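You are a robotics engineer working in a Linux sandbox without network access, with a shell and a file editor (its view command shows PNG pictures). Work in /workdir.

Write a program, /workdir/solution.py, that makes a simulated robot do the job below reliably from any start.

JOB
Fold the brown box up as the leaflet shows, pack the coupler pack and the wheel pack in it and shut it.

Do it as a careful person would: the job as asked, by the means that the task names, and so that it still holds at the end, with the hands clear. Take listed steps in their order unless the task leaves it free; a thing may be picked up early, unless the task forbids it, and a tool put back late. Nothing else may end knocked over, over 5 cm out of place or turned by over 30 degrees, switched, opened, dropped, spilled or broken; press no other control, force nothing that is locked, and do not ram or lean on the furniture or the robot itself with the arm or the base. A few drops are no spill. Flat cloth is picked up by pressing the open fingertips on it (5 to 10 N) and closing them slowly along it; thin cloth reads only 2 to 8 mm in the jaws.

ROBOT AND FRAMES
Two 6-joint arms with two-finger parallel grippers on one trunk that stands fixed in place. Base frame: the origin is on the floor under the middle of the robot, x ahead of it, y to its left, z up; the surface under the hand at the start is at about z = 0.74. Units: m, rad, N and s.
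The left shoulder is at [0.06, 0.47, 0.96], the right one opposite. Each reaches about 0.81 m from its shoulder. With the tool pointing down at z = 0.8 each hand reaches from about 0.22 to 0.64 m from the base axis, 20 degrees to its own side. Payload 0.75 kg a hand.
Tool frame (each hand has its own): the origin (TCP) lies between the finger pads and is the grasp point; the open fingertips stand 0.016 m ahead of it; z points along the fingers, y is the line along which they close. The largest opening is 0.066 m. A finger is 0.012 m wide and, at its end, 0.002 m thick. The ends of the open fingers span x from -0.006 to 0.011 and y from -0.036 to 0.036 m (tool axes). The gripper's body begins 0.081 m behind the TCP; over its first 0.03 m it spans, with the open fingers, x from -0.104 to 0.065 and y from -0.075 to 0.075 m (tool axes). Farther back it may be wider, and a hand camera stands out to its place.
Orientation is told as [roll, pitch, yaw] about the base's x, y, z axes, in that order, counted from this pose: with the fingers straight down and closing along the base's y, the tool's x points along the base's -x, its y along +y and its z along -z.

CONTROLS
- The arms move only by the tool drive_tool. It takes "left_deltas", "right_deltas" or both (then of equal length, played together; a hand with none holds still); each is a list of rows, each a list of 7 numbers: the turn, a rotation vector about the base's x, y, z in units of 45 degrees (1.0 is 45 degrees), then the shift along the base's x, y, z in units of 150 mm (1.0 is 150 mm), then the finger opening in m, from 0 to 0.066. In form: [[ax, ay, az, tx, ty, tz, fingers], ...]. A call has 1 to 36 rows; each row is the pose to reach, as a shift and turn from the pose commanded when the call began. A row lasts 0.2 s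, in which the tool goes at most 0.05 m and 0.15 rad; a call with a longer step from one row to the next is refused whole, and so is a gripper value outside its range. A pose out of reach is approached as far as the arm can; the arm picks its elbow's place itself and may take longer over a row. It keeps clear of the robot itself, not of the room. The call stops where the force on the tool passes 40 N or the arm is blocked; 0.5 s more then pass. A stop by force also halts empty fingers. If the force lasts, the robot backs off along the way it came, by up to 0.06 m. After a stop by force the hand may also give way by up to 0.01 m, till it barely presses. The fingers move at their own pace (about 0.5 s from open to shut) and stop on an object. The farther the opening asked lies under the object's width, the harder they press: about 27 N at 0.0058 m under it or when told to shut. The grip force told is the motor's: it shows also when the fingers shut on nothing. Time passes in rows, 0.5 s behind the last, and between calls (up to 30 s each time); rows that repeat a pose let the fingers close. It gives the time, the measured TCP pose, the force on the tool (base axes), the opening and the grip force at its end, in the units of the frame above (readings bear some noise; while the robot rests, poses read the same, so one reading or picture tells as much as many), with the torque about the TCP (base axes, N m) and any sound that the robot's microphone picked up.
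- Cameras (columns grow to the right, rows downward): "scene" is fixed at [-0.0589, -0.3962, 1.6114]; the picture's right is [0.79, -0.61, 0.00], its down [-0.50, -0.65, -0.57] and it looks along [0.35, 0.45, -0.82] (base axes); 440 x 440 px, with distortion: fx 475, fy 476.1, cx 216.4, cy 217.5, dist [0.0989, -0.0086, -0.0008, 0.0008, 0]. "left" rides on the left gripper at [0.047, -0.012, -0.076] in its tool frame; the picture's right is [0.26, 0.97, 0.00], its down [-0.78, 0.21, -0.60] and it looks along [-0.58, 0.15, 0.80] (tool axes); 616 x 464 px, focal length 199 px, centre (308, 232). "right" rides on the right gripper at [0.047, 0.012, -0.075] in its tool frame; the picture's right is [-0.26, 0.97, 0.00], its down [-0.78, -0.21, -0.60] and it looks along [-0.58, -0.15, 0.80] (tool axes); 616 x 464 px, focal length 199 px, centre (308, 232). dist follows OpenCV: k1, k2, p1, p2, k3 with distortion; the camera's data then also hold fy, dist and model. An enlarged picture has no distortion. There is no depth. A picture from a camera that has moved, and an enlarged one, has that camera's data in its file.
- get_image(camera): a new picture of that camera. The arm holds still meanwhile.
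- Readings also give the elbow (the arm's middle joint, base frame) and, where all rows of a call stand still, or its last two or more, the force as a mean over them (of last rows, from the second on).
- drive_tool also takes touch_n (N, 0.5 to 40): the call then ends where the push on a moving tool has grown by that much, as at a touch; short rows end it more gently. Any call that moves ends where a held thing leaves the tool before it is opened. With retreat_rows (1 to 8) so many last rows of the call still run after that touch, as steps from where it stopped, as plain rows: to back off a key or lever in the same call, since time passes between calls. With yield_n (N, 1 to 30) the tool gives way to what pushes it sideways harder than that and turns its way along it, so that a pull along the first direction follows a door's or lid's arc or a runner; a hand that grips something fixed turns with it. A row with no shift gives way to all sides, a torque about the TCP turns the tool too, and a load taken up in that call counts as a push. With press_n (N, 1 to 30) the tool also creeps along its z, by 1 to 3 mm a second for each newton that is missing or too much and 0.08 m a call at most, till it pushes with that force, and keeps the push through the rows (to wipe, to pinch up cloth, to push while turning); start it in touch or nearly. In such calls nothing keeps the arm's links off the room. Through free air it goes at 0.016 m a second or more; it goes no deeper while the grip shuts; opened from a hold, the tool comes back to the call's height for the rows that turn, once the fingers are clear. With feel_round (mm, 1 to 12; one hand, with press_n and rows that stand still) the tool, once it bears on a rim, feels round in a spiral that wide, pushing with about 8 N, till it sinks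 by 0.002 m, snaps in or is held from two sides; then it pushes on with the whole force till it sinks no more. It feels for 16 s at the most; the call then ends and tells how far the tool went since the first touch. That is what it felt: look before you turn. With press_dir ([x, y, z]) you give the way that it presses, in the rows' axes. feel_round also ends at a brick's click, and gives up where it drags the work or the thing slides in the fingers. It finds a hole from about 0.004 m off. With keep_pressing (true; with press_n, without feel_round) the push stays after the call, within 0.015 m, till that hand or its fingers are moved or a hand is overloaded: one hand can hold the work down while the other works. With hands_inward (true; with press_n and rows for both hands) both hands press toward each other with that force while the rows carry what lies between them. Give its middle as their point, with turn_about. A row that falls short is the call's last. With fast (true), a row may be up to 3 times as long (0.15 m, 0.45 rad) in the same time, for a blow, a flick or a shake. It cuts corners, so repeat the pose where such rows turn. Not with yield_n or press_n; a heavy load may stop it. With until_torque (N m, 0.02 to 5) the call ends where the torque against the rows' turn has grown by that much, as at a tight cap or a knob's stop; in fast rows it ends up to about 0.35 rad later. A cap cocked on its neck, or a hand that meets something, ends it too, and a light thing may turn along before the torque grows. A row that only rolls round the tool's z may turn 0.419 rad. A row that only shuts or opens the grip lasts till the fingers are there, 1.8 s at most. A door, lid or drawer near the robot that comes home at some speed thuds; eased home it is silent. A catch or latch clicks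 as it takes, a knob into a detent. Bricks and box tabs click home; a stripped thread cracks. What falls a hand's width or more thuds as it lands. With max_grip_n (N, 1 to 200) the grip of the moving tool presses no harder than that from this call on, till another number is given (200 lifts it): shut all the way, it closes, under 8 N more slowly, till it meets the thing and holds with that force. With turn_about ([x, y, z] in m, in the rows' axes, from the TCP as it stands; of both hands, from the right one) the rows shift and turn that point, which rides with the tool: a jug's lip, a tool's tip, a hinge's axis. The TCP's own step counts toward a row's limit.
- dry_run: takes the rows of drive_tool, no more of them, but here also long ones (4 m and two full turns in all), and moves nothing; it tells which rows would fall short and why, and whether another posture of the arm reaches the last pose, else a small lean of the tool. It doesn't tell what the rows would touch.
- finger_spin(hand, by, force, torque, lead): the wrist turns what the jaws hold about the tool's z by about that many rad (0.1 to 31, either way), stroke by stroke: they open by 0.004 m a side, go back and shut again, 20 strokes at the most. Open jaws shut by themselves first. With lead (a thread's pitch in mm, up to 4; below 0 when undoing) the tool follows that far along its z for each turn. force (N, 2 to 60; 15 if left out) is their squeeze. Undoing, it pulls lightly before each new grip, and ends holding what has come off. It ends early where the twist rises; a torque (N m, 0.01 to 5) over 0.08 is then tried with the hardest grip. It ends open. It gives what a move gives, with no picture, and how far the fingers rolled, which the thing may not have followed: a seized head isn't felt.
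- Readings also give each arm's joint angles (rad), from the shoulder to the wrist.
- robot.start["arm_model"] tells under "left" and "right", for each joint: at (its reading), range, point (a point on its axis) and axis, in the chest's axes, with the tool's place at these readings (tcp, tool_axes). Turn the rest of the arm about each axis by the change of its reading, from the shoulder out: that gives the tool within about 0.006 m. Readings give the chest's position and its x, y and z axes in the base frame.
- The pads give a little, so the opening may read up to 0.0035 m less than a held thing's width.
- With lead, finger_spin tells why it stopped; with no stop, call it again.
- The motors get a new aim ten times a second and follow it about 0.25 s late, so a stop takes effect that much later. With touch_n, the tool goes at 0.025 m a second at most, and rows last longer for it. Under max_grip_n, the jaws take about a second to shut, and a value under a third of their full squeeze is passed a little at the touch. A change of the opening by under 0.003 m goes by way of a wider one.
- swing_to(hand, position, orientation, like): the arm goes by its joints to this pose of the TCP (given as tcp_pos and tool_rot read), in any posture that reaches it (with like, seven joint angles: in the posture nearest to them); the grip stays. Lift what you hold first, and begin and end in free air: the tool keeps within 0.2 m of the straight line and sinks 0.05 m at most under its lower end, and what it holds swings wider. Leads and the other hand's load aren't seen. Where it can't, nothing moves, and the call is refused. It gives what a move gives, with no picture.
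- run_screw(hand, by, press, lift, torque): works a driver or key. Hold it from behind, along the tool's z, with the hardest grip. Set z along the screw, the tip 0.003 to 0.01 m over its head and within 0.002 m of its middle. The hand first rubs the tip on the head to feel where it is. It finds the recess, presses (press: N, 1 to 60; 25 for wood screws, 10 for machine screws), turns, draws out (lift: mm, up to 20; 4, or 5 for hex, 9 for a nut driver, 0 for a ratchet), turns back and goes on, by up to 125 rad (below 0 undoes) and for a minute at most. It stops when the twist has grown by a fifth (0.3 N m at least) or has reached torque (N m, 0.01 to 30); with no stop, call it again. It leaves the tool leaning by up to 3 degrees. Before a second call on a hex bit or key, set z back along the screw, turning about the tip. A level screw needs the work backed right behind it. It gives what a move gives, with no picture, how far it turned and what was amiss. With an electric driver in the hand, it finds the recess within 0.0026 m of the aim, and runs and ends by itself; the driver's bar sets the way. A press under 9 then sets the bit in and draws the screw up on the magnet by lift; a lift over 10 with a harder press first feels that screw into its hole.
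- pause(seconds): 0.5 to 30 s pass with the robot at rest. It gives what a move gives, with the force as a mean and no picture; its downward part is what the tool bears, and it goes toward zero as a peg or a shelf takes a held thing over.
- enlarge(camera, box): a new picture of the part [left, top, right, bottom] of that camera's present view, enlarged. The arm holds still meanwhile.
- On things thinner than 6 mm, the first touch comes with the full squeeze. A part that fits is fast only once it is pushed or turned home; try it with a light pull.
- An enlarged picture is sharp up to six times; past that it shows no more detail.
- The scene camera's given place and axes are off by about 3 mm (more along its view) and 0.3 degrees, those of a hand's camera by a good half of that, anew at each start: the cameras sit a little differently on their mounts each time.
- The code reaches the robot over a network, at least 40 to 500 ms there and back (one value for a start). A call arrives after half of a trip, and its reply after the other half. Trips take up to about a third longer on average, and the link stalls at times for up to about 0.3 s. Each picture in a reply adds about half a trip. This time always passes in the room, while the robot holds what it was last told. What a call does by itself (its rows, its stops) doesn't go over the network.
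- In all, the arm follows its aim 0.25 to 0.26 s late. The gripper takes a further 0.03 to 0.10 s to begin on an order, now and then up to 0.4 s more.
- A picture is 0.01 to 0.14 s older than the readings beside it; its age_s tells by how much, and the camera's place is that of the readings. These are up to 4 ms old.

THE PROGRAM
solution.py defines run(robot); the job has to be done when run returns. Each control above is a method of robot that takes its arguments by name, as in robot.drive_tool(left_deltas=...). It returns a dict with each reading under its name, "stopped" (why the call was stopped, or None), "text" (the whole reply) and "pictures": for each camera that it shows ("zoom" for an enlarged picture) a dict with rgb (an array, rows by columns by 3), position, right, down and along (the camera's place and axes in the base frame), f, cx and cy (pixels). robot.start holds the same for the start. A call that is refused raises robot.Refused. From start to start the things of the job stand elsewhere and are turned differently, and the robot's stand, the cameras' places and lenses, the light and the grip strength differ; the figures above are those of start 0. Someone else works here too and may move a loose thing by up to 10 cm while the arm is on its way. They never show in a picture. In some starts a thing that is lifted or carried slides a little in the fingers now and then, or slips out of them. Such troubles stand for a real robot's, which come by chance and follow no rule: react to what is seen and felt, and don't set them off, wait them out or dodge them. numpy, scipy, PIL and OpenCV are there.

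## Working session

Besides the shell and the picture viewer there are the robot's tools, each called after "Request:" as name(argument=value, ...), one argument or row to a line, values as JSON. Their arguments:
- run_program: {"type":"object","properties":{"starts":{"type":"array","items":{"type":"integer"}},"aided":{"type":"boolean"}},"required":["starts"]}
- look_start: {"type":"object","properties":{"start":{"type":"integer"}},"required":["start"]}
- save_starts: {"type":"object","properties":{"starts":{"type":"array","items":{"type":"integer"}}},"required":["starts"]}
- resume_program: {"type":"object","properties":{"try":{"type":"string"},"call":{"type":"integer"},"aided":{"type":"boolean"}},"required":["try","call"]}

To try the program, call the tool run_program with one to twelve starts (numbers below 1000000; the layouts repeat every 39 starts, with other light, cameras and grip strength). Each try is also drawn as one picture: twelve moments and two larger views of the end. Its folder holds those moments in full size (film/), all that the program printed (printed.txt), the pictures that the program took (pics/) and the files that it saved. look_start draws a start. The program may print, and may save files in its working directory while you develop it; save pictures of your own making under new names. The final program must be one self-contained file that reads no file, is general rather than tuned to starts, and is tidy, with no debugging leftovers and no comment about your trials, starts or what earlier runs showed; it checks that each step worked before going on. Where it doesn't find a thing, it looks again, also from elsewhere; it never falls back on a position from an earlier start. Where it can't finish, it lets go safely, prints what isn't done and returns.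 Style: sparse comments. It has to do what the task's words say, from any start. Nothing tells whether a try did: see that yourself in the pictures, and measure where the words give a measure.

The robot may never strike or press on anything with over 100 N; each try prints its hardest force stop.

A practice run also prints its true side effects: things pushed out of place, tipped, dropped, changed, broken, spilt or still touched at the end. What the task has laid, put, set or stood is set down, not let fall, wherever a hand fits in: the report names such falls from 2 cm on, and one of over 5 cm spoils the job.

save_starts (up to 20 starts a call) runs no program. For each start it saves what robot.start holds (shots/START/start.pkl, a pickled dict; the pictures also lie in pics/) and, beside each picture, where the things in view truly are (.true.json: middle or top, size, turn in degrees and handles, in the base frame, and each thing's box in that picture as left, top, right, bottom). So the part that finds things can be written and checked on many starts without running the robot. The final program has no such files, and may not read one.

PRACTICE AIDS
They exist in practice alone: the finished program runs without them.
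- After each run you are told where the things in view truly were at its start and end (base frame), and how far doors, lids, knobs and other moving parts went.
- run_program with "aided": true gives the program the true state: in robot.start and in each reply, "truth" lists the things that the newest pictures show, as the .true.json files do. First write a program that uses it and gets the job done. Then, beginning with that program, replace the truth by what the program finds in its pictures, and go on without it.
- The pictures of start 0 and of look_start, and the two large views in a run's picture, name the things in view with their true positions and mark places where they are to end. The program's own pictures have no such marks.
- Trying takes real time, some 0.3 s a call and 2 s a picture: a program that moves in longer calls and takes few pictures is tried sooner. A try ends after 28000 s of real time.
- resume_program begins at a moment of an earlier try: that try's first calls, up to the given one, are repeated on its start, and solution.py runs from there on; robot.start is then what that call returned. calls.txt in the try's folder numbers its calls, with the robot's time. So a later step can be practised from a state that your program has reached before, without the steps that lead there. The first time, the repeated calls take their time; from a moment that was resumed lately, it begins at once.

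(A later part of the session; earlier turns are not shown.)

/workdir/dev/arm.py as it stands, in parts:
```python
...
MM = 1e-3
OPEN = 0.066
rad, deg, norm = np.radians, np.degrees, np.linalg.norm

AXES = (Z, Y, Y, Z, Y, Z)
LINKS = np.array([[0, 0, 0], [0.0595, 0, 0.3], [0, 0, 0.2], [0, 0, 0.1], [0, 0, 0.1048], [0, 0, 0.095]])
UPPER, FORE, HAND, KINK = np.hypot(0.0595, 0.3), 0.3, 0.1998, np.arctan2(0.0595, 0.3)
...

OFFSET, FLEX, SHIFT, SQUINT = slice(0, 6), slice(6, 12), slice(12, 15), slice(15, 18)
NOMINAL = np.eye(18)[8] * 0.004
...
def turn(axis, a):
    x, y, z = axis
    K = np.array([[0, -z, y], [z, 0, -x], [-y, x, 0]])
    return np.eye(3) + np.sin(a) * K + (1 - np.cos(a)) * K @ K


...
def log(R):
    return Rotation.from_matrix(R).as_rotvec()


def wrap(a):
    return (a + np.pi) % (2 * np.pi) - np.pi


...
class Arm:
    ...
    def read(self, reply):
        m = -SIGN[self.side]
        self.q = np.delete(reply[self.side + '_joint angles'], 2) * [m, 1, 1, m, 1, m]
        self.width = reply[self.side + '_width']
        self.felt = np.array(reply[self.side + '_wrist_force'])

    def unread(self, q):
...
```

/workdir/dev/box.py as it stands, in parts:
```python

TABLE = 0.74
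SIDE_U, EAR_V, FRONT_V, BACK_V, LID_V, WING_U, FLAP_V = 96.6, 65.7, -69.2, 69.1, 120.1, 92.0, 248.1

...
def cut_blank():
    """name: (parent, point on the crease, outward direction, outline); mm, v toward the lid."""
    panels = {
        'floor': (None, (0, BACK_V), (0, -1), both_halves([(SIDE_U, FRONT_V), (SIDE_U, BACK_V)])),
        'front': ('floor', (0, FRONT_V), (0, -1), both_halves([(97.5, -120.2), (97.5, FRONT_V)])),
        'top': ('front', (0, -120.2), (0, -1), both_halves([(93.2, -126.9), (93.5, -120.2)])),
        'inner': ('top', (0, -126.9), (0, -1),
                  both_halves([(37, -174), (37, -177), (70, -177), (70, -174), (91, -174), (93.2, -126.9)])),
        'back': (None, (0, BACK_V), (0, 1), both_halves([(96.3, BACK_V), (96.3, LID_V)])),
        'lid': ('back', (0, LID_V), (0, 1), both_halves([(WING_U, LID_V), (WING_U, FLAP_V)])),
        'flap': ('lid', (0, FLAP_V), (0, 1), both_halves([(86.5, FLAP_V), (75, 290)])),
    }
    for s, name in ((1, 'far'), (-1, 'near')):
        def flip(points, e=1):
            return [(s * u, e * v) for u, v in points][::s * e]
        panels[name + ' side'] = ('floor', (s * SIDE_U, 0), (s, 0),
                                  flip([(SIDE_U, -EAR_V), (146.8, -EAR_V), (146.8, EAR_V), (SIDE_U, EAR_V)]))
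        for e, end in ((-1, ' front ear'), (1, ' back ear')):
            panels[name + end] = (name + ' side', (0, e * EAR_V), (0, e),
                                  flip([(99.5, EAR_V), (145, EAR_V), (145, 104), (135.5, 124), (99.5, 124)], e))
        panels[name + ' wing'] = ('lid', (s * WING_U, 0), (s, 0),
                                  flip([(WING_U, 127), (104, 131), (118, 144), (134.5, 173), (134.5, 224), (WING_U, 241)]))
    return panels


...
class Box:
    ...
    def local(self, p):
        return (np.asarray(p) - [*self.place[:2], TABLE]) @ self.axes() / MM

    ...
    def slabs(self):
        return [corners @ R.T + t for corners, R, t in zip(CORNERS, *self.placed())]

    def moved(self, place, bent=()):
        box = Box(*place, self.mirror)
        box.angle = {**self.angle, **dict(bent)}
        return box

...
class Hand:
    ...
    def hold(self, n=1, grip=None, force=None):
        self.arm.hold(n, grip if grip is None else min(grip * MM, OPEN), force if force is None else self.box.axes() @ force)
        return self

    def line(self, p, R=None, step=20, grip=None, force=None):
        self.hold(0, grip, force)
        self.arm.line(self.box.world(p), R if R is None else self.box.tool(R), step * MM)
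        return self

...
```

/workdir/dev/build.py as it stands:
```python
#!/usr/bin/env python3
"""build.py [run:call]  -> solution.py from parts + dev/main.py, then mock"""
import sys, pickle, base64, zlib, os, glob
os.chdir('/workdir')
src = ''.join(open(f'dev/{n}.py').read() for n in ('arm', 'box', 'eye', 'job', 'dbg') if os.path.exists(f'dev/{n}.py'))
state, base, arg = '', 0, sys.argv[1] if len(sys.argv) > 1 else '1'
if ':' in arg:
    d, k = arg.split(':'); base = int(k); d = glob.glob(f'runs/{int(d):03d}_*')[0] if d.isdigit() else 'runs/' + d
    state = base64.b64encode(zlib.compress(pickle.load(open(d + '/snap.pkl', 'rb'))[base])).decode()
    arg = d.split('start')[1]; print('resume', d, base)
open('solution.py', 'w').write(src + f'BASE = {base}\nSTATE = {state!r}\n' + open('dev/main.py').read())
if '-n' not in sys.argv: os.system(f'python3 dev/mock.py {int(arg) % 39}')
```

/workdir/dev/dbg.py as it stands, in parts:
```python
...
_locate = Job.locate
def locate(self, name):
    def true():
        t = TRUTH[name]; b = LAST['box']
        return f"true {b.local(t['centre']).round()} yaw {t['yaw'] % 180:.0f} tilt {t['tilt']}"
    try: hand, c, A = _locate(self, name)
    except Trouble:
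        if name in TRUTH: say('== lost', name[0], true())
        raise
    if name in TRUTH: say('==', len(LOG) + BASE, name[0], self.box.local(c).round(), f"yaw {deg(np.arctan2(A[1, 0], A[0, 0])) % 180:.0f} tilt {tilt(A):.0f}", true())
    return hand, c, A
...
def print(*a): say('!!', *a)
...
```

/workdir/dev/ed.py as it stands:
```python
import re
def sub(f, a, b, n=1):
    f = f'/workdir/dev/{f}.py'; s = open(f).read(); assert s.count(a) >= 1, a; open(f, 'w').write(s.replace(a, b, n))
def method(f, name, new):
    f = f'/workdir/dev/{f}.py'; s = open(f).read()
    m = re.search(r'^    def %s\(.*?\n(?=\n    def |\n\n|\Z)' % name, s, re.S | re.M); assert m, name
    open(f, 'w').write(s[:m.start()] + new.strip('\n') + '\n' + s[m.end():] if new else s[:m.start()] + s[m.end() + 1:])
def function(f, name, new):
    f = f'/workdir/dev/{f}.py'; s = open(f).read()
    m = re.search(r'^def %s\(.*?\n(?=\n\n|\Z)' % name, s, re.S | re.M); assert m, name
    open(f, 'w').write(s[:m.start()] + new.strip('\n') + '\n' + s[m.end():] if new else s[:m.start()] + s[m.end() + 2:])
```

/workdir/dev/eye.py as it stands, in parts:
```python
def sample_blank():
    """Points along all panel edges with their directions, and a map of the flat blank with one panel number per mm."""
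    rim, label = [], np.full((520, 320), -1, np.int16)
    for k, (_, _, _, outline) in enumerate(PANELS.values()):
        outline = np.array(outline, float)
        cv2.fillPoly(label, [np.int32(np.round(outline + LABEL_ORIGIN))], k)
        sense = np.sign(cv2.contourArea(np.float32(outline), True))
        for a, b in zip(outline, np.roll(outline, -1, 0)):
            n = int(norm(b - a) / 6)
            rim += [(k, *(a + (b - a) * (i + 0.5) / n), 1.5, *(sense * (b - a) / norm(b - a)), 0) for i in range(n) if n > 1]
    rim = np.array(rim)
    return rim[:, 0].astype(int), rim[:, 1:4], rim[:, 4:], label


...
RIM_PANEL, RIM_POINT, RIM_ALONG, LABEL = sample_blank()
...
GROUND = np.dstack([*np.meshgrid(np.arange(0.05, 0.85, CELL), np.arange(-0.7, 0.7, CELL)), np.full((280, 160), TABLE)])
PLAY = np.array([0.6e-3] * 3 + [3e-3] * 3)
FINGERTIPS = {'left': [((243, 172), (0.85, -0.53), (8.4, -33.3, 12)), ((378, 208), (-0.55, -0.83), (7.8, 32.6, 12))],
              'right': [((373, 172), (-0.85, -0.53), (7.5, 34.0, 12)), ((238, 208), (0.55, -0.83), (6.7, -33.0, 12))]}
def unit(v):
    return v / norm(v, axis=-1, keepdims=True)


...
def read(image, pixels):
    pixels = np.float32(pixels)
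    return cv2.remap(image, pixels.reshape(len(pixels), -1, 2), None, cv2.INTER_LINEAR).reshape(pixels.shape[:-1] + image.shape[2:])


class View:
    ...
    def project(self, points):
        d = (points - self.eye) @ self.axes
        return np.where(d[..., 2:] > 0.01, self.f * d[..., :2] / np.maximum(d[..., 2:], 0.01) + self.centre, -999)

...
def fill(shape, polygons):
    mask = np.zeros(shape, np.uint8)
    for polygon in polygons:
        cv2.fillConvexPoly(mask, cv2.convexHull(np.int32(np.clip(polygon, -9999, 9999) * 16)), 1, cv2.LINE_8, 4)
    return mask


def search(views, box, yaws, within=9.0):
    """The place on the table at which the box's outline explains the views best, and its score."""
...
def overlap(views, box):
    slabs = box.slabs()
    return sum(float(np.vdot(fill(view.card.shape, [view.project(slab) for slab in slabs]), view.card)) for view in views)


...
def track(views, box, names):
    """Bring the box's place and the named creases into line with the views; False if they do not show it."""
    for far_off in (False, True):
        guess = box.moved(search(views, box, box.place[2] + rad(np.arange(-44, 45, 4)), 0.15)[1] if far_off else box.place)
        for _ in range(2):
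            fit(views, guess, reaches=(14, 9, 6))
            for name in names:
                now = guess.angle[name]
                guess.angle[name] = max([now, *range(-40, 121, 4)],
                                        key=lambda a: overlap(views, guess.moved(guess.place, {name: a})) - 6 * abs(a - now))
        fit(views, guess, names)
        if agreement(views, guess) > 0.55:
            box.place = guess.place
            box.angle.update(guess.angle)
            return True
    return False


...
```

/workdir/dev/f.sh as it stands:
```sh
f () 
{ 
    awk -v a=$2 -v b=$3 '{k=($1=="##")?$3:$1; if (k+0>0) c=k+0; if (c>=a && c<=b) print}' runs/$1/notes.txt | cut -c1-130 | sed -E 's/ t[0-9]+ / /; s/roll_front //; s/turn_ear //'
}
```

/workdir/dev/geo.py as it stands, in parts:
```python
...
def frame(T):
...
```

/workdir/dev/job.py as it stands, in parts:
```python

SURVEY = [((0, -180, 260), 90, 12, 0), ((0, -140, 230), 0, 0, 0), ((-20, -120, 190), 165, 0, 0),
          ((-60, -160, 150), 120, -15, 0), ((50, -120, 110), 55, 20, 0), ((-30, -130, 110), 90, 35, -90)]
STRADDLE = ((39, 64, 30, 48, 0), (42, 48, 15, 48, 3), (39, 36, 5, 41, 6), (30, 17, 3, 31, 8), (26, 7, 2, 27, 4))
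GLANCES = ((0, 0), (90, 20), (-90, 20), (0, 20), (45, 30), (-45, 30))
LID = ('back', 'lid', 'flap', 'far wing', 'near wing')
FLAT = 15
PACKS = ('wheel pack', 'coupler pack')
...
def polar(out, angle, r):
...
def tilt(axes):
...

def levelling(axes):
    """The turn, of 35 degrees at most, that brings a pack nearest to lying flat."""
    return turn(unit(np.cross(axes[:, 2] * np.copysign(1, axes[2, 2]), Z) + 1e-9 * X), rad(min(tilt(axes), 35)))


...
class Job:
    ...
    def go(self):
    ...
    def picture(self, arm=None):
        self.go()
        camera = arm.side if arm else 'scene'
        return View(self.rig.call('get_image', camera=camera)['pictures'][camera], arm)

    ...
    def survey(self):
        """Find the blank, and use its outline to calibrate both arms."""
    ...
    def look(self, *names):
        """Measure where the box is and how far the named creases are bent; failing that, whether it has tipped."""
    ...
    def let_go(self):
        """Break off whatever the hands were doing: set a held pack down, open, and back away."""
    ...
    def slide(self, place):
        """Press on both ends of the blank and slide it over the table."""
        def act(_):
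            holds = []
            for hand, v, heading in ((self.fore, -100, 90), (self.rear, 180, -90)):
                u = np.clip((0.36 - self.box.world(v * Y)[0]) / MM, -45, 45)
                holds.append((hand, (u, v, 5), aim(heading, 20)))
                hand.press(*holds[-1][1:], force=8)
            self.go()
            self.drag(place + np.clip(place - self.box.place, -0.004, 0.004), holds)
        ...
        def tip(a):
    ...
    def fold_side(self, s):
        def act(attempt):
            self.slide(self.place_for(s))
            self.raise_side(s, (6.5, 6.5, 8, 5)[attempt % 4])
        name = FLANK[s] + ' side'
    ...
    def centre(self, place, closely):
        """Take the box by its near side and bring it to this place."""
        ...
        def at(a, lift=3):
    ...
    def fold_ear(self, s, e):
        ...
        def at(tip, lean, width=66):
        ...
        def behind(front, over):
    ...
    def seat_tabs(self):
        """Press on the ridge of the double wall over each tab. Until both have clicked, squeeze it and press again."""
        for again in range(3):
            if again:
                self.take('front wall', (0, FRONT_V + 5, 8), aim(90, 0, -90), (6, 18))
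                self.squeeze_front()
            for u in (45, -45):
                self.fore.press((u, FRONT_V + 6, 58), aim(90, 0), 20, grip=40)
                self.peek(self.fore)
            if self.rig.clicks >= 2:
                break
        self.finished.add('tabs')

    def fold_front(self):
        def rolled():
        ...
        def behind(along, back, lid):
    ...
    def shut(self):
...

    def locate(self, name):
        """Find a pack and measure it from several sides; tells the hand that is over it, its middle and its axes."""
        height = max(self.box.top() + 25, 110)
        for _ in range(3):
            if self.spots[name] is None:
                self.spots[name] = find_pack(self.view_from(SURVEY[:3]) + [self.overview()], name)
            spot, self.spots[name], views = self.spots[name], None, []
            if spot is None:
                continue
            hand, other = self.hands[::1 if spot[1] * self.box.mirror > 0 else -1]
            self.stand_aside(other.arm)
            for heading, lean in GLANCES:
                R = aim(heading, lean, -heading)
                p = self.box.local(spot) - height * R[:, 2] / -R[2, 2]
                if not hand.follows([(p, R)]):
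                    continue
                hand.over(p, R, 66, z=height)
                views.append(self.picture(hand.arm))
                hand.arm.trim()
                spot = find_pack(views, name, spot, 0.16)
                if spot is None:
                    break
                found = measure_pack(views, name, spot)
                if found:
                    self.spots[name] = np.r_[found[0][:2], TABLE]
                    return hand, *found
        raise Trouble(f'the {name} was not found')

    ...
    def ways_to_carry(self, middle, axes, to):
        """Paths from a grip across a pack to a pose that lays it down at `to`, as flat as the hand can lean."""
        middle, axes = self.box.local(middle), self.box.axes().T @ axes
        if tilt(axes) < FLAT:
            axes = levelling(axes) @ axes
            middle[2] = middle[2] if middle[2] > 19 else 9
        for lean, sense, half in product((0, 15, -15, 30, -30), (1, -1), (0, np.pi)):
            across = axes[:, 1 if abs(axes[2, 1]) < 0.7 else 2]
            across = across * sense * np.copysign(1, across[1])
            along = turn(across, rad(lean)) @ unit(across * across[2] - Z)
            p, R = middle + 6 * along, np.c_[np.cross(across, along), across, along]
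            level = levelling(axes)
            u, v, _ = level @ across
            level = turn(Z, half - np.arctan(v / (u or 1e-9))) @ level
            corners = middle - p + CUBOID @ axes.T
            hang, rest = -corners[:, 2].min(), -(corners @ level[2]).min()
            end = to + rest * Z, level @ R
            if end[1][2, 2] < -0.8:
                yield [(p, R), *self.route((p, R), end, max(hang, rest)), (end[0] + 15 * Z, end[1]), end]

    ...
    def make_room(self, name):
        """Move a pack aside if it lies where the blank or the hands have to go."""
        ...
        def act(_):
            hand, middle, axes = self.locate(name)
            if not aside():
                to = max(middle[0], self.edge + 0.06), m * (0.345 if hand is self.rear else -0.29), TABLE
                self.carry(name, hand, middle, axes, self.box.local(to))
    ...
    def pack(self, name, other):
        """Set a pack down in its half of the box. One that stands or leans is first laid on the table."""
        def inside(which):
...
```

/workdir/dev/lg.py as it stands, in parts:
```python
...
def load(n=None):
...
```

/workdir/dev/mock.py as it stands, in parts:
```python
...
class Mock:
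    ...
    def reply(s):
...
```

```bash
cd /workdir && for f in arm box eye job; do cp dev/$f.py dev/bak1/${f}_063.py; done; cd dev && PYTHONPATH=.:$PYTHONPATH python3 - <<'P'
from ed import *
function('job', 'levelling', '''
def levelling(axes, left=0):
    """The turn that leaves a pack leaning by so many degrees."""
    return turn(unit(np.cross(axes[:, 2] * np.copysign(1, axes[2, 2]), Z) + 1e-9 * X), rad(tilt(axes) - left))
''')
sub('job', '''        middle, axes = self.box.local(middle), self.box.axes().T @ axes
        if tilt(axes) < FLAT:
            axes = levelling(axes) @ axes
''', '''        middle, axes, slants = self.box.local(middle), self.box.axes().T @ axes, (0, 20, 40, 55)
        if tilt(axes) < FLAT:
            axes, slants = levelling(axes) @ axes, (0,)
''')
sub('job', "for lean, sense, half in product((0, 15, -15, 30, -30), (1, -1), (0, np.pi)):", "for lean, slant, sense, half in product((0, 15, -15, 30, -30), slants, (1, -1), (0, np.pi)):")
sub('job', "            level = levelling(axes)\n", "            level = levelling(axes, slant)\n")
sub('job', '''    def locate(self, name):
''', '''    def locate(self, name, attempt):
''')
sub('job', "spot[1] * self.box.mirror > 0 else -1]", "spot[1] * self.box.mirror > (0, 0.06, -0.06)[attempt % 3] else -1]")
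sub('job', '''        def act(_):
            hand, middle, axes = self.locate(name)
''', '''        def act(attempt):
            hand, middle, axes = self.locate(name, attempt)
''')
sub('job', "hand, middle, axes = self.locate(name)\n", "hand, middle, axes = self.locate(name, attempt)\n")
P
cd /workdir; . dev/f.sh; grep -n "==\|!!\|##" runs/060_start424/notes.txt | awk -F: '$1>0' | tail -32 | cut -c1-170
```

```text
201:== 276 c [ 89. 363.   8.] yaw 87 tilt 0 true [ 90. 362.   8.] yaw 87 tilt 0
202:== SLIP at 35
209:!! While trying to pack the coupler pack: test slip.
212:## look 287 t778 at 372 -11 -2.1 err -4.2 -2.4 -0.2 q0.87/2
223:== 306 c [-21.  49.  25.] yaw 71 tilt 49 true [-22.  46.  30.] yaw 72 tilt 44
224:!! While trying to pack the coupler pack: the coupler pack cannot be brought to its place.
227:## look 311 t826 at 372 -12 -2.1 err -4.2 -3.0 -0.3 q0.85/2
234:== 317 c [-22.  49.  25.] yaw 71 tilt 50 true [-22.  46.  30.] yaw 72 tilt 44
235:!! While trying to pack the coupler pack: the coupler pack cannot be brought to its place.
238:## look 322 t848 at 373 -12 -2.1 err -4.1 -3.0 -0.2 q0.82/2
245:== 328 c [-22.  49.  25.] yaw 71 tilt 50 true [-22.  46.  30.] yaw 72 tilt 44
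246:!! While trying to pack the coupler pack: the coupler pack cannot be brought to its place.
249:## look 333 t870 at 372 -12 -2.2 err -4.3 -2.9 -0.3 q0.84/2
256:== 339 c [-21.  49.  25.] yaw 71 tilt 50 true [-22.  46.  30.] yaw 72 tilt 44
257:!! While trying to pack the coupler pack: the coupler pack cannot be brought to its place.
260:## look 344 t893 at 372 -12 -2.1 err -4.2 -3.0 -0.3 q0.81/2
267:== 350 c [-22.  50.  25.] yaw 71 tilt 49 true [-22.  46.  30.] yaw 72 tilt 44
268:!! While trying to pack the coupler pack: the coupler pack cannot be brought to its place.
271:## look 355 t915 at 372 -12 -2.1 err -4.1 -2.9 -0.2 q0.85/2
278:== 361 c [-22.  50.  25.] yaw 71 tilt 50 true [-22.  46.  30.] yaw 72 tilt 44
279:!! While trying to pack the coupler pack: the coupler pack cannot be brought to its place.
282:## look 366 t938 at 373 -12 -2.1 err -4.1 -2.9 -0.2 q0.86/2
289:== 372 c [-21.  50.  25.] yaw 71 tilt 50 true [-22.  46.  30.] yaw 72 tilt 44
290:!! While trying to pack the coupler pack: the coupler pack cannot be brought to its place.
293:## look 377 t960 at 373 -12 -2.1 err -4.1 -3.2 -0.2 q0.86/2
300:== 383 c [-22.  50.  25.] yaw 71 tilt 50 true [-22.  46.  30.] yaw 72 tilt 44
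301:!! While trying to pack the coupler pack: the coupler pack cannot be brought to its place.
304:## look 388 t982 at 373 -12 -2.1 err -4.0 -3.0 -0.2 q0.85/2
311:== 394 c [-22.  50.  25.] yaw 71 tilt 50 true [-22.  46.  30.] yaw 72 tilt 44
312:!! While trying to pack the coupler pack: the coupler pack cannot be brought to its place.
315:## look 399 t1004 at 372 -12 -2.1 err -4.2 -3.3 -0.2 q0.84/2
316:!! Traceback run:1487 main:1500 work:1343 pack:1330 achieve:851 | Trouble('could not pack the coupler pack')
```

```bash
cd /workdir && cp dev/bak1/job_063.py dev/job.py && cd dev && PYTHONPATH=.:$PYTHONPATH python3 - <<'P'
from ed import *
sub('job', '''            across = across * sense * np.copysign(1, across[1])
''', '''            across = unit(across * [1, 1, abs(across[2]) < 0.45]) * sense * np.copysign(1, across[1])
''')
sub('job', '''    def locate(self, name):
''', '''    def locate(self, name, attempt):
''')
sub('job', "spot[1] * self.box.mirror > 0 else -1]", "spot[1] * self.box.mirror > (0, 0.06, -0.06)[attempt % 3] else -1]")
sub('job', '''        def act(_):
            hand, middle, axes = self.locate(name)
''', '''        def act(attempt):
            hand, middle, axes = self.locate(name, attempt)
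''')
sub('job', "hand, middle, axes = self.locate(name)\n", "hand, middle, axes = self.locate(name, attempt)\n")
sub('dbg', "def locate(self, name):", "def locate(self, name, attempt):")
sub('dbg', "_locate(self, name)", "_locate(self, name, attempt)")
P
cd /workdir; cat > dev/main.py <<'P'
PEEK = True
def main(job):
    job.pack('coupler pack', 'wheel pack')
    job.shut()
P
python3 dev/build.py 060_start424:287 -n
```

```text
resume runs/060_start424 287
```

Request:
resume_program(
  try="060_start424",
  call=287,
  aided=true,
)

```text
start 424: the program ran to its end; ended at 779 s after 0 calls; force stops 0; side effects: coupler pack was dropped, not set down; coupler pack was let fall 5 cm into its place; picture: runs/064_start424/film.png
truly, at the start (base frame, m): brown box middle [0.386, -0.103, 0.741], turned -3.0 degrees; coupler pack middle [0.477, 0.303, 0.748], turned -16.0 degrees; brown box inside top [0.386, -0.102, 0.743], turned -3.0 degrees; wheel pack middle [0.624, -0.408, 0.748], turned 154.0 degrees; brown box lid middle [0.394, 0.081, 0.741], turned to -0.0 degrees (shut 90.0, open 0.0); brown box left lid wing middle [0.283, 0.089, 0.741], turned to 0.0 degrees (shut 90.0, open 0.0); brown box back wall middle [0.39, -0.009, 0.741], turned to -0.0 degrees (shut 90.0, open 0.0); brown box lid flap middle [0.398, 0.166, 0.741], turned to 0.0 degrees (shut 90.0, open 0.0); brown box left back ear middle [0.268, -0.003, 0.741], turned to 0.0 degrees (shut 90.0, open 0.0); brown box right lid wing middle [0.505, 0.079, 0.741], turned to 0.0 degrees (shut 90.0, open 0.0); brown box right back ear middle [0.512, -0.015, 0.741], turned to 0.0 degrees (shut 90.0, open 0.0); brown box left side middle [0.263, -0.098, 0.741], turned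 to 0.0 degrees (shut 90.0, open 0.0); brown box front wall middle [0.381, -0.198, 0.741], turned to -0.0 degrees (shut 90.0, open 0.0); brown box left front ear middle [0.259, -0.192, 0.741], turned to -0.0 degrees (shut 90.0, open 0.0); brown box wall top middle [0.38, -0.227, 0.741], turned to -0.0 degrees (shut 90.0, open 0.0); brown box right front ear middle [0.503, -0.204, 0.741], turned to -0.0 degrees (shut 90.0, open 0.0)
truly, at the end (base frame, m): brown box middle [0.377, -0.009, 0.741], turned -2.0 degrees; coupler pack middle [0.356, 0.038, 0.77], turned -108.0 degrees; brown box inside top [0.377, -0.008, 0.743], turned -2.0 degrees; wheel pack middle [0.403, -0.008, 0.751], turned 88.0 degrees; brown box lid flap middle [0.384, 0.211, 0.854], turned to 67.9 degrees (shut 90.0, open 0.0); brown box left lid wing middle [0.29, 0.155, 0.818], turned to 91.1 degrees (shut 90.0, open 0.0); brown box lid middle [0.382, 0.159, 0.8], turned to -0.3 degrees (shut 90.0, open 0.0); brown box wall top middle [0.375, -0.075, 0.793], turned to 89.5 degrees (shut 90.0, open 0.0); brown box right lid wing middle [0.474, 0.149, 0.818], turned to 90.1 degrees (shut 90.0, open 0.0); brown box front wall middle [0.374, -0.079, 0.767], turned to 89.4 degrees (shut 90.0, open 0.0); brown box inner wall middle [0.375, -0.071, 0.767], turned to 89.7 degrees (shut 90.0, open 0.0); brown box left side middle [0.28, -0.006, 0.767], turned to 90.0 degrees (shut 90.0, open 0.0); brown box back wall middle [0.38, 0.082, 0.755], turned to 30.8 degrees (shut 90.0, open 0.0); brown box left back ear middle [0.311, 0.061, 0.767], turned to 85.2 degrees (shut 90.0, open 0.0); brown box right side middle [0.473, -0.012, 0.767], turned to 90.1 degrees (shut 90.0, open 0.0); brown box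 right back ear middle [0.447, 0.055, 0.767], turned to 87.9 degrees (shut 90.0, open 0.0)
truly, parts that move: brown box lid turns from 90 (shut) to 0 (open) degrees: -0 at the start, -0.3 to -0 on the way, -0.3 at the end; brown box left lid wing turns from 90 (shut) to 0 (open) degrees: 0 at the start, 0 to 91.1 on the way, 91.1 at the end; brown box back wall turns from 90 (shut) to 0 (open) degrees: -0 at the start, -0 to 30.8 on the way, 30.8 at the end; brown box lid flap turns from 90 (shut) to 0 (open) degrees: 0 at the start, 0 to 67.9 on the way, 67.9 at the end; brown box left back ear turns from 90 (shut) to 0 (open) degrees: 0 at the start, 0 to 85.2 on the way, 85.2 at the end; brown box right lid wing turns from 90 (shut) to 0 (open) degrees: 0 at the start, 0 to 90.1 on the way, 90.1 at the end; brown box right back ear turns from 90 (shut) to 0 (open) degrees: 0 at the start, 0 to 87.9 on the way, 87.9 at the end; brown box left side turns from 90 (shut) to 0 (open) degrees: 0 at the start, 0 to 90 on the way, 90 at the end
```

```bash
cd /workdir && cat runs/064_start424/notes.txt; tail -8 runs/062_start424/solution.py 2>/dev/null | cut -c1-200; ls runs/062_start424
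```

```text
!! Traceback run:1491 main:1501 pack:1334 achieve:847 act:1323 inside:1320 | AttributeError("'Job' object has no attribute 'views'")
    pickle.dump(LOG, open('log.pkl', 'wb')); pickle.dump(SNAP, open('snap.pkl', 'wb')); pickle.dump(LOOKS, open('looks.pkl', 'wb'))
    open('notes.txt', 'w').write('\n'.join(NOTES) + '\n')
BASE = 287
STATE = 'eJy9WHdcFFceh6WKJYokYksQY8QoKpbYwMeF6CQuGjWIilFY2IHZddxdtwiiie0DtkVNGM6OF6xcLJxwJFHjMwImUbF30ROxgFhQiS0a7828Kdshd/e5+WP3zfv93nvfX/+9meuZc6+TG/eETGZCvmBCzJ4GlZJkzJ40mWxkzF7TtEqSZsxvaUzTdDN7xid
PEEK = True
def main(job):
    job.look()
    for names in (PACKS[::job.box.mirror], PACKS[::-job.box.mirror]): job.pack(*names)
calls.txt
film
film.png
log.pkl
looks.pkl
notes.txt
pics
printed.txt
snap.pkl
solution.py
```

```bash
cd /workdir; cat > dev/main.py <<'P'
PEEK = True
def main(job):
    job.look()
    job.pack('coupler pack', 'wheel pack')
    job.shut()
P
python3 dev/build.py 060_start424:287 -n
```

```text
resume runs/060_start424 287
```

Request:
resume_program(
  try="060_start424",
  call=287,
  aided=true,
)

```text
start 424: the program ran to its end; ended at 976 s after 91 calls; force stops 0; side effects: coupler pack was let fall 5 cm into its place; picture: runs/065_start424/film.png
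truly, at the start (base frame, m): brown box middle [0.386, -0.103, 0.741], turned -3.0 degrees; coupler pack middle [0.477, 0.303, 0.748], turned -16.0 degrees; brown box inside top [0.386, -0.102, 0.743], turned -3.0 degrees; wheel pack middle [0.624, -0.408, 0.748], turned 154.0 degrees; brown box lid middle [0.394, 0.081, 0.741], turned to -0.0 degrees (shut 90.0, open 0.0); brown box left lid wing middle [0.283, 0.089, 0.741], turned to 0.0 degrees (shut 90.0, open 0.0); brown box back wall middle [0.39, -0.009, 0.741], turned to -0.0 degrees (shut 90.0, open 0.0); brown box lid flap middle [0.398, 0.166, 0.741], turned to 0.0 degrees (shut 90.0, open 0.0); brown box left back ear middle [0.268, -0.003, 0.741], turned to 0.0 degrees (shut 90.0, open 0.0); brown box right lid wing middle [0.505, 0.079, 0.741], turned to 0.0 degrees (shut 90.0, open 0.0); brown box right back ear middle [0.512, -0.015, 0.741], turned to 0.0 degrees (shut 90.0, open 0.0); brown box left side middle [0.263, -0.098, 0.741], turned to 0.0 degrees (shut 90.0, open 0.0); brown box front wall middle [0.381, -0.198, 0.741], turned to -0.0 degrees (shut 90.0, open 0.0); brown box left front ear middle [0.259, -0.192, 0.741], turned to -0.0 degrees (shut 90.0, open 0.0); brown box wall top middle [0.38, -0.227, 0.741], turned to -0.0 degrees (shut 90.0, open 0.0); brown box right front ear middle [0.503, -0.204, 0.741], turned to -0.0 degrees (shut 90.0, open 0.0)
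truly, at the end (base frame, m): brown box wall top middle [0.363, -0.067, 0.793], turned to 90.3 degrees (shut 90.0, open 0.0); brown box front wall middle [0.363, -0.07, 0.767], turned to 89.4 degrees (shut 90.0, open 0.0); brown box lid flap middle [0.364, -0.059, 0.77], turned to 86.5 degrees (shut 90.0, open 0.0); brown box inner wall middle [0.363, -0.063, 0.767], turned to 88.9 degrees (shut 90.0, open 0.0); brown box lid middle [0.369, 0.006, 0.792], turned to 93.2 degrees (shut 90.0, open 0.0); brown box right side middle [0.464, -0.008, 0.767], turned to 90.1 degrees (shut 90.0, open 0.0); brown box left side middle [0.272, 0.006, 0.767], turned to 90.0 degrees (shut 90.0, open 0.0); brown box back wall middle [0.373, 0.069, 0.767], turned to 87.6 degrees (shut 90.0, open 0.0); box leaflet middle [0.761, -0.09, 0.873], turned -98.0 degrees
truly, parts that move: brown box lid turns from 90 (shut) to 0 (open) degrees: -0 at the start, -0.4 to 95.2 on the way, 93.2 at the end; brown box left lid wing turns from 90 (shut) to 0 (open) degrees: 0 at the start, 0 to 91.1 on the way, 90.3 at the end; brown box back wall turns from 90 (shut) to 0 (open) degrees: -0 at the start, -0 to 90.5 on the way, 87.6 at the end; brown box lid flap turns from 90 (shut) to 0 (open) degrees: 0 at the start, 0 to 121.5 on the way, 86.5 at the end; brown box left back ear turns from 90 (shut) to 0 (open) degrees: 0 at the start, 0 to 90.1 on the way, 89.5 at the end; brown box right lid wing turns from 90 (shut) to 0 (open) degrees: 0 at the start, 0 to 90.1 on the way, 89.4 at the end; brown box right back ear turns from 90 (shut) to 0 (open) degrees: 0 at the start, 0 to 90.1 on the way, 89.5 at the end; brown box left side turns from 90 (shut) to 0 (open) degrees: 0 at the start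, 0 to 90.1 on the way, 90 at the end
```

```bash
cd /workdir && grep "==\|!!\|##\|carry" runs/065_start424/notes.txt | cut -c1-150
```

```text
## look 290 t780 at 372 -11 -2.1 err -4.2 -2.4 -0.2 q0.86/2 fs=91 ns=91 ffe=97(90) nfe=111(90) fbe=93(88) nbe=100(85) front=91 top=49(90) inner=138(90
== 309 c [-38.  51.  58.] yaw 99 tilt 74 true [-22.  46.  30.] yaw 72 tilt 44
310 t820 carry l: e 0,1,-0 F 2,-2,4 w66.0/0
!! While trying to pack the coupler pack: the coupler pack has moved.
## look 316 t830 at 372 -12 -2.1 err -4.2 -3.3 -0.3 q0.79/2
== 322 c [-21.  49.  25.] yaw 71 tilt 49 true [-22.  46.  30.] yaw 72 tilt 44
!! While trying to pack the coupler pack: the coupler pack cannot be brought to its place.
## look 327 t852 at 372 -12 -2.1 err -4.1 -3.2 -0.2 q0.83/2
== 333 c [-22.  47.  26.] yaw 71 tilt 51 true [-22.  46.  30.] yaw 72 tilt 44
334 t868 carry l: e 0,-0,2 F 2,-2,3 w66.0/0
336 t870 carry l: e 0,-1,3 F 2,-4,5 w65.9/0
338 t873 carry l: e 1,-1,1 F -4,4,4 w15.7/33
340 t883 carry l: e 0,1,-0 F 1,-0,2 w15.6/33
341 t885 carry l: e 2,0,7 F -16,4,24 w15.5/33
## look 345 t893 at 366 2 -4.7 err -3.6 -1.6 -0.2 q0.86/2
== 351 c [ 10. 351.   8.] yaw 86 tilt 0 true [ 11. 352.   8.] yaw 87 tilt 0
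352 t909 carry l: e -0,-0,0 F 2,-0,4 w65.7/0
354 t912 carry l: e -0,-0,1 F 3,-1,4 w65.7/0
356 t914 carry l: e -1,-0,0 F 1,1,7 w48.0/33
357 t920 carry l: e 0,-1,3 F 2,-3,4 w48.0/33
358 t922 carry l: e -0,-0,1 F 0,0,11 w48.0/33
## look 362 t931 at 365 1 -4.7 err -4.0 -1.9 -0.3 q0.84/2
## look 378 t975 at 364 -4 -4.6 err -3.8 -3.5 -0.3 q0.77/2 back=88 lid=88(93) fw=77(89) nw=81(90) flap=92(86)
## DONE
```

```bash
cd /workdir && for f in arm box eye job; do cp dev/$f.py dev/bak1/${f}_065.py; done; cat dev/arm.py dev/box.py dev/eye.py dev/job.py > dev/final.py && mkdir -p dev/parts && mv dev/job.py dev/parts/ && cd dev && PYTHONPATH=.:$PYTHONPATH python3 - <<'P'
from ed import *
import re
f = '/workdir/dev/final.py'
s = open(f).read()
s = re.sub(r'self\.peek\([\w.]+\)', 'self.go()', s)
s = re.sub(r' +self\.go\(\)\n( +self\.pinched\()', lambda m: m[1] if m[0].index('self') == m[1].index('self') else m[0], s)
s = '"""Fold the brown box as the leaflet shows, pack the two packs in it and shut it."""\n' + s
open(f, 'w').write(s)
F = 'final'
sub(F, "        self.felt = np.array(reply[self.side + '_wrist_force'])\n", '')
sub(F, "AXES = (Z, Y, Y, Z, Y, Z)\n", "# The arms: links, joint limits, and how far the joints give under weight, friction and load.\nAXES = (Z, Y, Y, Z, Y, Z)\n")
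sub(F, "OFFSET, FLEX, SHIFT, SQUINT =", "# What is calibrated for each arm: joint offsets, joint flex, the shoulder's shift and the camera's turn.\nOFFSET, FLEX, SHIFT, SQUINT =")
sub(F, "TABLE = 0.74\nSIDE_U", "# The blank's creases, in mm from the middle of its floor.\nSIDE_U")
sub(F, "OPEN = 0.066\n", "OPEN = 0.066\nTABLE = 0.74\n")
sub(F, "FINGERTIPS = {", "# Each open fingertip: about where its camera sees it, which way it points there, and its place in the tool frame.\nFINGERTIPS = {")
sub(F, "SURVEY = [(", "# Poses to look from: place, heading, lean and roll.\nSURVEY = [(")
sub(F, "STRADDLE = (", "# Steps that bring the inner wall down: fingertip behind and over the front crease, lean, opening and push.\nSTRADDLE = (")
sub(F, '''            if self.rig.clicks >= 2:
                break
''', '''            if self.rig.clicks >= 2:
                break
        else:
            print('The tabs were pressed in, but not heard to click.')
''')
method(F, 'work', '''
    def steps(self):
        wheels_first = PACKS[::self.box.mirror]
''')
s = open(f).read()
s = s[:s.index('    def steps(self):')] + '''    def prepare(self):
        self.survey()
        for name in PACKS:
            self.make_room(name)

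    def fold_sides(self):
        for s in (1, -1):
            self.fold_side(s)

    def fold_ears(self):
        for s, e in ((-1, -1), (-1, 1), (1, 1), (1, -1)):
            self.fold_ear(s, e)

    def pack_both(self):
        first, second = PACKS[::self.box.mirror]
        self.pack(first, second)
        self.pack(second, first)


def run(robot):
    job = Job(robot)
    steps = {'finding the things': job.prepare, 'folding up the sides': job.fold_sides,
             'turning in the ears': job.fold_ears, 'locking the front wall': job.fold_front,
             'folding the lid': job.fold_lid, 'packing': job.pack_both, 'shutting the box': job.shut}
    for k, step in enumerate(steps.values()):
        try:
            step()
        except (Trouble, robot.Refused) as trouble:
            with suppress(robot.Refused):
                job.let_go()
            print(f'Stopped: {trouble}. Not done: {", ".join(list(steps)[k:])}.')
            return
    print('The box is folded, packed and shut.')
'''
open(f, 'w').write(s)
P
cd /workdir; python3 -m pyflakes dev/final.py 2>&1 | head; python3 - <<'P'
import ast, re, collections
s = open('/workdir/dev/final.py').read()
t = ast.parse(s)
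names = [n.name for n in ast.walk(t) if isinstance(n, (ast.FunctionDef, ast.ClassDef))]
for n in t.body:
    if isinstance(n, ast.Assign): names += [x.id for x in ast.walk(n.targets[0]) if isinstance(x, ast.Name)]
for n in ast.walk(t):
    if isinstance(n, ast.Attribute) and isinstance(n.ctx, ast.Store): names.append(n.attr)
print([n for n in set(names) if len(re.findall(r'\b%s\b' % n, s)) < 2])
L = s.split('\n'); print(len(L), sum(len(l) > 120 for l in L), max(map(len, L)))
P
awk 'length > 120 {print NR": "$0}' dev/final.py
```

```text
python3.13: No module named pyflakes
['run']
1374 28 143
83:     at = np.array([P[0], (P[1] + 2 * P[2]) / 3, (P[2] + P[3]) / 2, (P[3] + P[4]) / 2, (P[4] + P[5]) / 2, P[5] - 0.01 * R[:, 0]])
98:     both = [np.array([waist, lift - KINK, bend + KINK, *w]) for w in ((a, b, c), (wrap(a + np.pi), -b, wrap(c + np.pi)))]
221:         """Play the queued rows of both arms; False if the robot stopped them. Card that leaves loose jaws is no reason to stop."""
228:                 args[arm.side + '_deltas'] = [np.r_[log(R @ R0.T) / rad(45), (p - p0) / 0.15, grip].tolist() for p, R, grip in part]
273:                                   flip([(WING_U, 127), (104, 131), (118, 144), (134.5, 173), (134.5, 224), (WING_U, 241)]))
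352:         self.arm.hold(n, grip if grip is None else min(grip * MM, OPEN), force if force is None else self.box.axes() @ force)
405:             rim += [(k, *(a + (b - a) * (i + 0.5) / n), 1.5, *(sense * (b - a) / norm(b - a)), 0) for i in range(n) if n > 1]
440:     return cv2.remap(image, pixels.reshape(len(pixels), -1, 2), None, cv2.INTER_LINEAR).reshape(pixels.shape[:-1] + image.shape[2:])
444:     """A picture, its camera's place and colour maps; `card` is 1 on card, -1 off it and 0 where it is too dark to tell."""
449:             lens, ideal = [np.array([[self.f, 0, self.centre[0]], [0, f, self.centre[1]], [0, 0, 1]]) for f in (picture['fy'], self.f)]
529:             score += cv2.filter2D(seen, -1, np.float32(2.0 * mask - cv2.dilate(mask, np.ones((11, 11)))), borderType=cv2.BORDER_CONSTANT)
536:     """Edge points in sight: panel, place, outward direction across the line of sight, and whether no card lies behind."""
548:     gap = (np.where(LABEL[spot[..., 1], spot[..., 0]] == np.arange(len(R))[:, None], depth, 99).min(0) - 1) * norm(sight, axis=1)
561:     """How far the card's edges against the table lie outside the expected ones; nan where there is none within reach."""
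630:     return sum(float(np.vdot(fill(view.card.shape, [view.project(slab) for slab in slabs]), view.card)) for view in views)
644:         guess = box.moved(search(views, box, box.place[2] + rad(np.arange(-44, 45, 4)), 0.15)[1] if far_off else box.place)
650:                                         key=lambda a: overlap(views, guess.moved(guess.place, {name: a})) - 6 * abs(a - now))
662:     seen = (cv2.GaussianBlur(seen, (0, 0), 4) - cv2.GaussianBlur(seen, (0, 0), 10)) * (norm(GROUND[..., :2] - around[:2], axis=-1) < within)
694:     best = min((least_squares(misfit, np.r_[rough + 0.015 * Z, log(R)], x_scale='jac', max_nfev=25) for R in starts), key=lambda one: one.cost)
903:             return centre + (polar(out, a, 50.2) - np.interp(a, [50, 85], [under, 11]) * Z if a < 90 else polar(out, a, 39))
912:             hand.line(tip(angle), step=3, force=-2 * out - 2 * Z).hold(2, force=-5 * out - 2 * Z).hold(2, force=-push * out - 8 * Z)
921:             hand.line(tip(a), force=polar(out, a + 90, 1 + a / 45) - np.interp(a, [30, 80], [push * (under < 10), 0]) * out)
1035:         """Pinch the double wall at its foot, then wipe down it with a loosening grip so that the tabs find their slots."""
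1082:         self.achieve('lock the front wall', lambda: rolled() and 'tabs' in self.finished, act, ['front', 'top', 'inner'], tries=8)
1216:             return 'lid' in self.finished and angle['back'] + angle['lid'] > 165 and min(angle[name] for name in LID) > 40
1258:         card = self.box.local(np.vstack([np.linspace(slab, np.roll(slab, 2, 0), 9).reshape(-1, 3) for slab in self.box.slabs()]))
1262:             clear = card[:, 2] + np.interp(norm(card[:, :2] - at[:2], axis=1), [70, 110, 130, 170], [hang + 24, -70, -70, -200])
1339:         self.achieve(f'pack the {name}', lambda: name in self.finished and inside(name) is not None, act, ['back', 'lid', 'flap'], tries=10)
```

```bash
cd /workdir/dev && PYTHONPATH=.:$PYTHONPATH python3 - <<'P'
from ed import *
F = 'final'
sub(F, "    at = np.array([P[0], (P[1] + 2 * P[2]) / 3, (P[2] + P[3]) / 2, (P[3] + P[4]) / 2, (P[4] + P[5]) / 2, P[5] - 0.01 * R[:, 0]])",
       "    at = np.array([P[0], (P[1] + 2 * P[2]) / 3, *(P[2:5] + P[3:]) / 2, P[5] - 0.01 * R[:, 0]])")
sub(F, "    both = [np.array([waist, lift - KINK, bend + KINK, *w]) for w in ((a, b, c), (wrap(a + np.pi), -b, wrap(c + np.pi)))]",
       "    wrists = (a, b, c), (wrap(a + np.pi), -b, wrap(c + np.pi))\n    both = [np.array([waist, lift - KINK, bend + KINK, *wrist]) for wrist in wrists]")
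sub(F, '"""Play the queued rows of both arms; False if the robot stopped them. Card that leaves loose jaws is no reason to stop."""',
       '"""Play the queued rows of both arms; False if they were stopped, other than by card leaving loose jaws."""')
sub(F, "[np.r_[log(R @ R0.T) / rad(45), (p - p0) / 0.15, grip].tolist() for p, R, grip in part]",
       "[np.r_[log(R @ R0.T) / rad(45), (p - p0) / 0.15, grip].tolist()\n                                              for p, R, grip in part]")
sub(F, """        panels[name + ' wing'] = ('lid', (s * WING_U, 0), (s, 0),
                                  flip([(WING_U, 127), (104, 131), (118, 144), (134.5, 173), (134.5, 224), (WING_U, 241)]))""",
       """        wing = [(WING_U, 127), (104, 131), (118, 144), (134.5, 173), (134.5, 224), (WING_U, 241)]
        panels[name + ' wing'] = ('lid', (s * WING_U, 0), (s, 0), flip(wing))""")
sub(F, "        self.arm.hold(n, grip if grip is None else min(grip * MM, OPEN), force if force is None else self.box.axes() @ force)",
       "        grip = grip if grip is None else min(grip * MM, OPEN)\n        self.arm.hold(n, grip, force if force is None else self.box.axes() @ force)")
sub(F, """            n = int(norm(b - a) / 6)
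            rim += [(k, *(a + (b - a) * (i + 0.5) / n), 1.5, *(sense * (b - a) / norm(b - a)), 0) for i in range(n) if n > 1]""",
       """            n, along = int(norm(b - a) / 6), sense * (b - a) / norm(b - a)
            rim += [(k, *(a + (b - a) * (i + 0.5) / n), 1.5, *along, 0) for i in range(n) if n > 1]""")
sub(F, """    pixels = np.float32(pixels)
    return cv2.remap(image, pixels.reshape(len(pixels), -1, 2), None, cv2.INTER_LINEAR).reshape(pixels.shape[:-1] + image.shape[2:])""",
       """    values = cv2.remap(image, np.float32(pixels).reshape(len(pixels), -1, 2), None, cv2.INTER_LINEAR)
    return values.reshape(pixels.shape[:-1] + image.shape[2:])""")
sub(F, "`card` is 1 on card, -1 off it and 0 where it is too dark to tell.", "`card` is 1 on card, -1 off it and 0 where it is too dark.")
sub(F, """            lens, ideal = [np.array([[self.f, 0, self.centre[0]], [0, f, self.centre[1]], [0, 0, 1]]) for f in (picture['fy'], self.f)]""",
       """            cx, cy = self.centre
            lens, ideal = [np.array([[self.f, 0, cx], [0, fy, cy], [0, 0, 1]]) for fy in (picture['fy'], self.f)]""")
sub(F, """            score += cv2.filter2D(seen, -1, np.float32(2.0 * mask - cv2.dilate(mask, np.ones((11, 11)))), borderType=cv2.BORDER_CONSTANT)""",
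       """            pattern = np.float32(2.0 * mask - cv2.dilate(mask, np.ones((11, 11))))
            score += cv2.filter2D(seen, -1, pattern, borderType=cv2.BORDER_CONSTANT)""")
sub(F, "and whether no card lies behind.", "and if no card lies behind.")
sub(F, """    gap = (np.where(LABEL[spot[..., 1], spot[..., 0]] == np.arange(len(R))[:, None], depth, 99).min(0) - 1) * norm(sight, axis=1)""",
       """    hit = LABEL[spot[..., 1], spot[..., 0]] == np.arange(len(R))[:, None]
    gap = (np.where(hit, depth, 99).min(0) - 1) * norm(sight, axis=1)""")
sub(F, "nan where there is none within reach.", "nan where none is within reach.")
sub(F, """    return sum(float(np.vdot(fill(view.card.shape, [view.project(slab) for slab in slabs]), view.card)) for view in views)""",
       """    return sum(float(np.vdot(fill(view.card.shape, map(view.project, slabs)), view.card)) for view in views)""")
sub(F, """    for far_off in (False, True):
        guess = box.moved(search(views, box, box.place[2] + rad(np.arange(-44, 45, 4)), 0.15)[1] if far_off else box.place)""",
       """    yaws = box.place[2] + rad(np.arange(-44, 45, 4))
    for far_off in (False, True):
        guess = box.moved(search(views, box, yaws, 0.15)[1] if far_off else box.place)""")
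sub(F, """                now = guess.angle[name]
                guess.angle[name] = max([now, *range(-40, 121, 4)],
                                        key=lambda a: overlap(views, guess.moved(guess.place, {name: a})) - 6 * abs(a - now))""",
       """                angles = np.r_[guess.angle[name], -40:121:4]
                scores = [overlap(views, guess.moved(guess.place, {name: a})) for a in angles]
                guess.angle[name] = angles[np.argmax(scores - 6 * abs(angles - angles[0]))]""")
sub(F, """    seen = (cv2.GaussianBlur(seen, (0, 0), 4) - cv2.GaussianBlur(seen, (0, 0), 10)) * (norm(GROUND[..., :2] - around[:2], axis=-1) < within)""",
       """    near = norm(GROUND[..., :2] - around[:2], axis=-1) < within
    seen = (cv2.GaussianBlur(seen, (0, 0), 4) - cv2.GaussianBlur(seen, (0, 0), 10)) * near""")
sub(F, """    best = min((least_squares(misfit, np.r_[rough + 0.015 * Z, log(R)], x_scale='jac', max_nfev=25) for R in starts), key=lambda one: one.cost)""",
       """    fits = [least_squares(misfit, np.r_[rough + 0.015 * Z, log(R)], x_scale='jac', max_nfev=25) for R in starts]
    best = min(fits, key=lambda one: one.cost)""")
sub(F, """            return centre + (polar(out, a, 50.2) - np.interp(a, [50, 85], [under, 11]) * Z if a < 90 else polar(out, a, 39))""",
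       """            if a < 90:
                return centre + polar(out, a, 50.2) - np.interp(a, [50, 85], [under, 11]) * Z
            return centre + polar(out, a, 39)""")
sub(F, """force=-2 * out - 2 * Z).hold(2, force=-5 * out - 2 * Z)""", """force=-2 * out - 2 * Z)\n            hand.hold(2, force=-5 * out - 2 * Z)""")
sub(F, """            hand.line(tip(a), force=polar(out, a + 90, 1 + a / 45) - np.interp(a, [30, 80], [push * (under < 10), 0]) * out)""",
       """            inward = np.interp(a, [30, 80], [push * (under < 10), 0])
            hand.line(tip(a), force=polar(out, a + 90, 1 + a / 45) - inward * out)""")
sub(F, "then wipe down it with a loosening grip so that the tabs find their slots.", "then wipe down it with a loose grip so that the tabs find their slots.")
sub(F, """lambda: rolled() and 'tabs' in self.finished, act, ['front', 'top', 'inner'], tries=8)""",
       """lambda: rolled() and 'tabs' in self.finished, act,\n                     ['front', 'top', 'inner'], tries=8)""")
sub(F, "min(angle[name] for name in LID) > 40", "min(map(angle.get, LID)) > 40")
sub(F, """        card = self.box.local(np.vstack([np.linspace(slab, np.roll(slab, 2, 0), 9).reshape(-1, 3) for slab in self.box.slabs()]))""",
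       """        edges = [np.linspace(slab, np.roll(slab, 2, 0), 9).reshape(-1, 3) for slab in self.box.slabs()]
        card = self.box.local(np.vstack(edges))""")
sub(F, """            clear = card[:, 2] + np.interp(norm(card[:, :2] - at[:2], axis=1), [70, 110, 130, 170], [hang + 24, -70, -70, -200])""",
       """            distance = norm(card[:, :2] - at[:2], axis=1)
            clear = card[:, 2] + np.interp(distance, [70, 110, 130, 170], [hang + 24, -70, -70, -200])""")
sub(F, """inside(name) is not None, act, ['back', 'lid', 'flap'], tries=10)""", """inside(name) is not None, act,\n                     ['back', 'lid', 'flap'], tries=10)""")
P
cd /workdir; awk 'length > 120 {print NR": "$0}' dev/final.py; cat dev/lg.py
```

```text
import pickle, glob, sys, os
exec(''.join(open(f'/workdir/dev/{n}.py').read() for n in ('arm', 'box', 'eye', 'job', 'dbg') if os.path.exists(f'/workdir/dev/{n}.py')))
del print
def load(n=None):
    d = glob.glob(f'/workdir/runs/{n:03d}_*')[0] if isinstance(n, int) else '/workdir/runs/' + n if n else sorted(glob.glob('/workdir/runs/*'))[-1]
    return pickle.load(open(d + '/log.pkl', 'rb'))
def arm_at(e, side):
    a = Arm.__new__(Arm); vars(a).update(e[3][side]); return a

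import json
from mont import mont
def shot(k):
    st = pickle.load(open(f'/workdir/shots/{k}/start.pkl', 'rb'))
    return st, {t['name']: t for f in glob.glob(f'/workdir/shots/{k}/pics/*.true.json') for t in json.load(open(f))['things']}
def draw(view, box, k=1, crop=False):
    im = cv2.resize(view.rgb, None, fx=k, fy=k, interpolation=cv2.INTER_CUBIC)
    def dots(P, c):
        for p in view.project(P): cv2.circle(im, tuple(np.int32(((p + .5) * k - .5) * 16)), 16, c, -1, cv2.LINE_AA, 4)
    _, P0, _, free = outline(view, box); dots(P0[~free], (0, 255, 255)); dots(P0[free], (128, 128, 255))
    _, P, _, g = gaps(view, box, 0.003); ok = abs(g) < 0.0025; dots(P[ok], (0, 0, 255)); dots(P[~ok], (255, 0, 0))
    if crop:
        p = view.project(P0) * k; a, b = np.int32(np.maximum(p.min(0) - 10, 0)), np.int32(p.max(0) + 10); im = im[a[1]:b[1], a[0]:b[0]]
    return im
def views_at(run, call, n=None):
    """Views of the look that ended at this call, with the box before and after and the true one."""
    from PIL import Image
    d = '/workdir/runs/' + run; L = load(run); fs = sorted(glob.glob(d + '/pics/*.png'), key=lambda f: int(os.path.basename(f).split('_')[0]))
    fs = [f for f in fs if not os.path.basename(f).startswith('000')]
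    ks = [k for k, e in enumerate(L) if e[2]['pictures']]; fs = fs[len(fs) - len(ks):]
    look = [l for l in pickle.load(open(d + '/looks.pkl', 'rb')) if l[0] == call]
    out = []
    for k in [k for k in ks if k < call][-(n or look[0][1]):]:
        (c, p), = L[k][2]['pictures'].items()
        out.append(View(dict(p, rgb=np.array(Image.open(fs[ks.index(k)]).convert('RGB'))), arm_at(L[k], c) if c in SIDES else None))
    def mk(s):
        if not s: return None
        b = Box(*s[0], look[0][5]); b.angle.update(s[1]); return b
    return (out, look[0][2], *[mk(look[0][i]) for i in (3, 4, 6)]) if look else out
```

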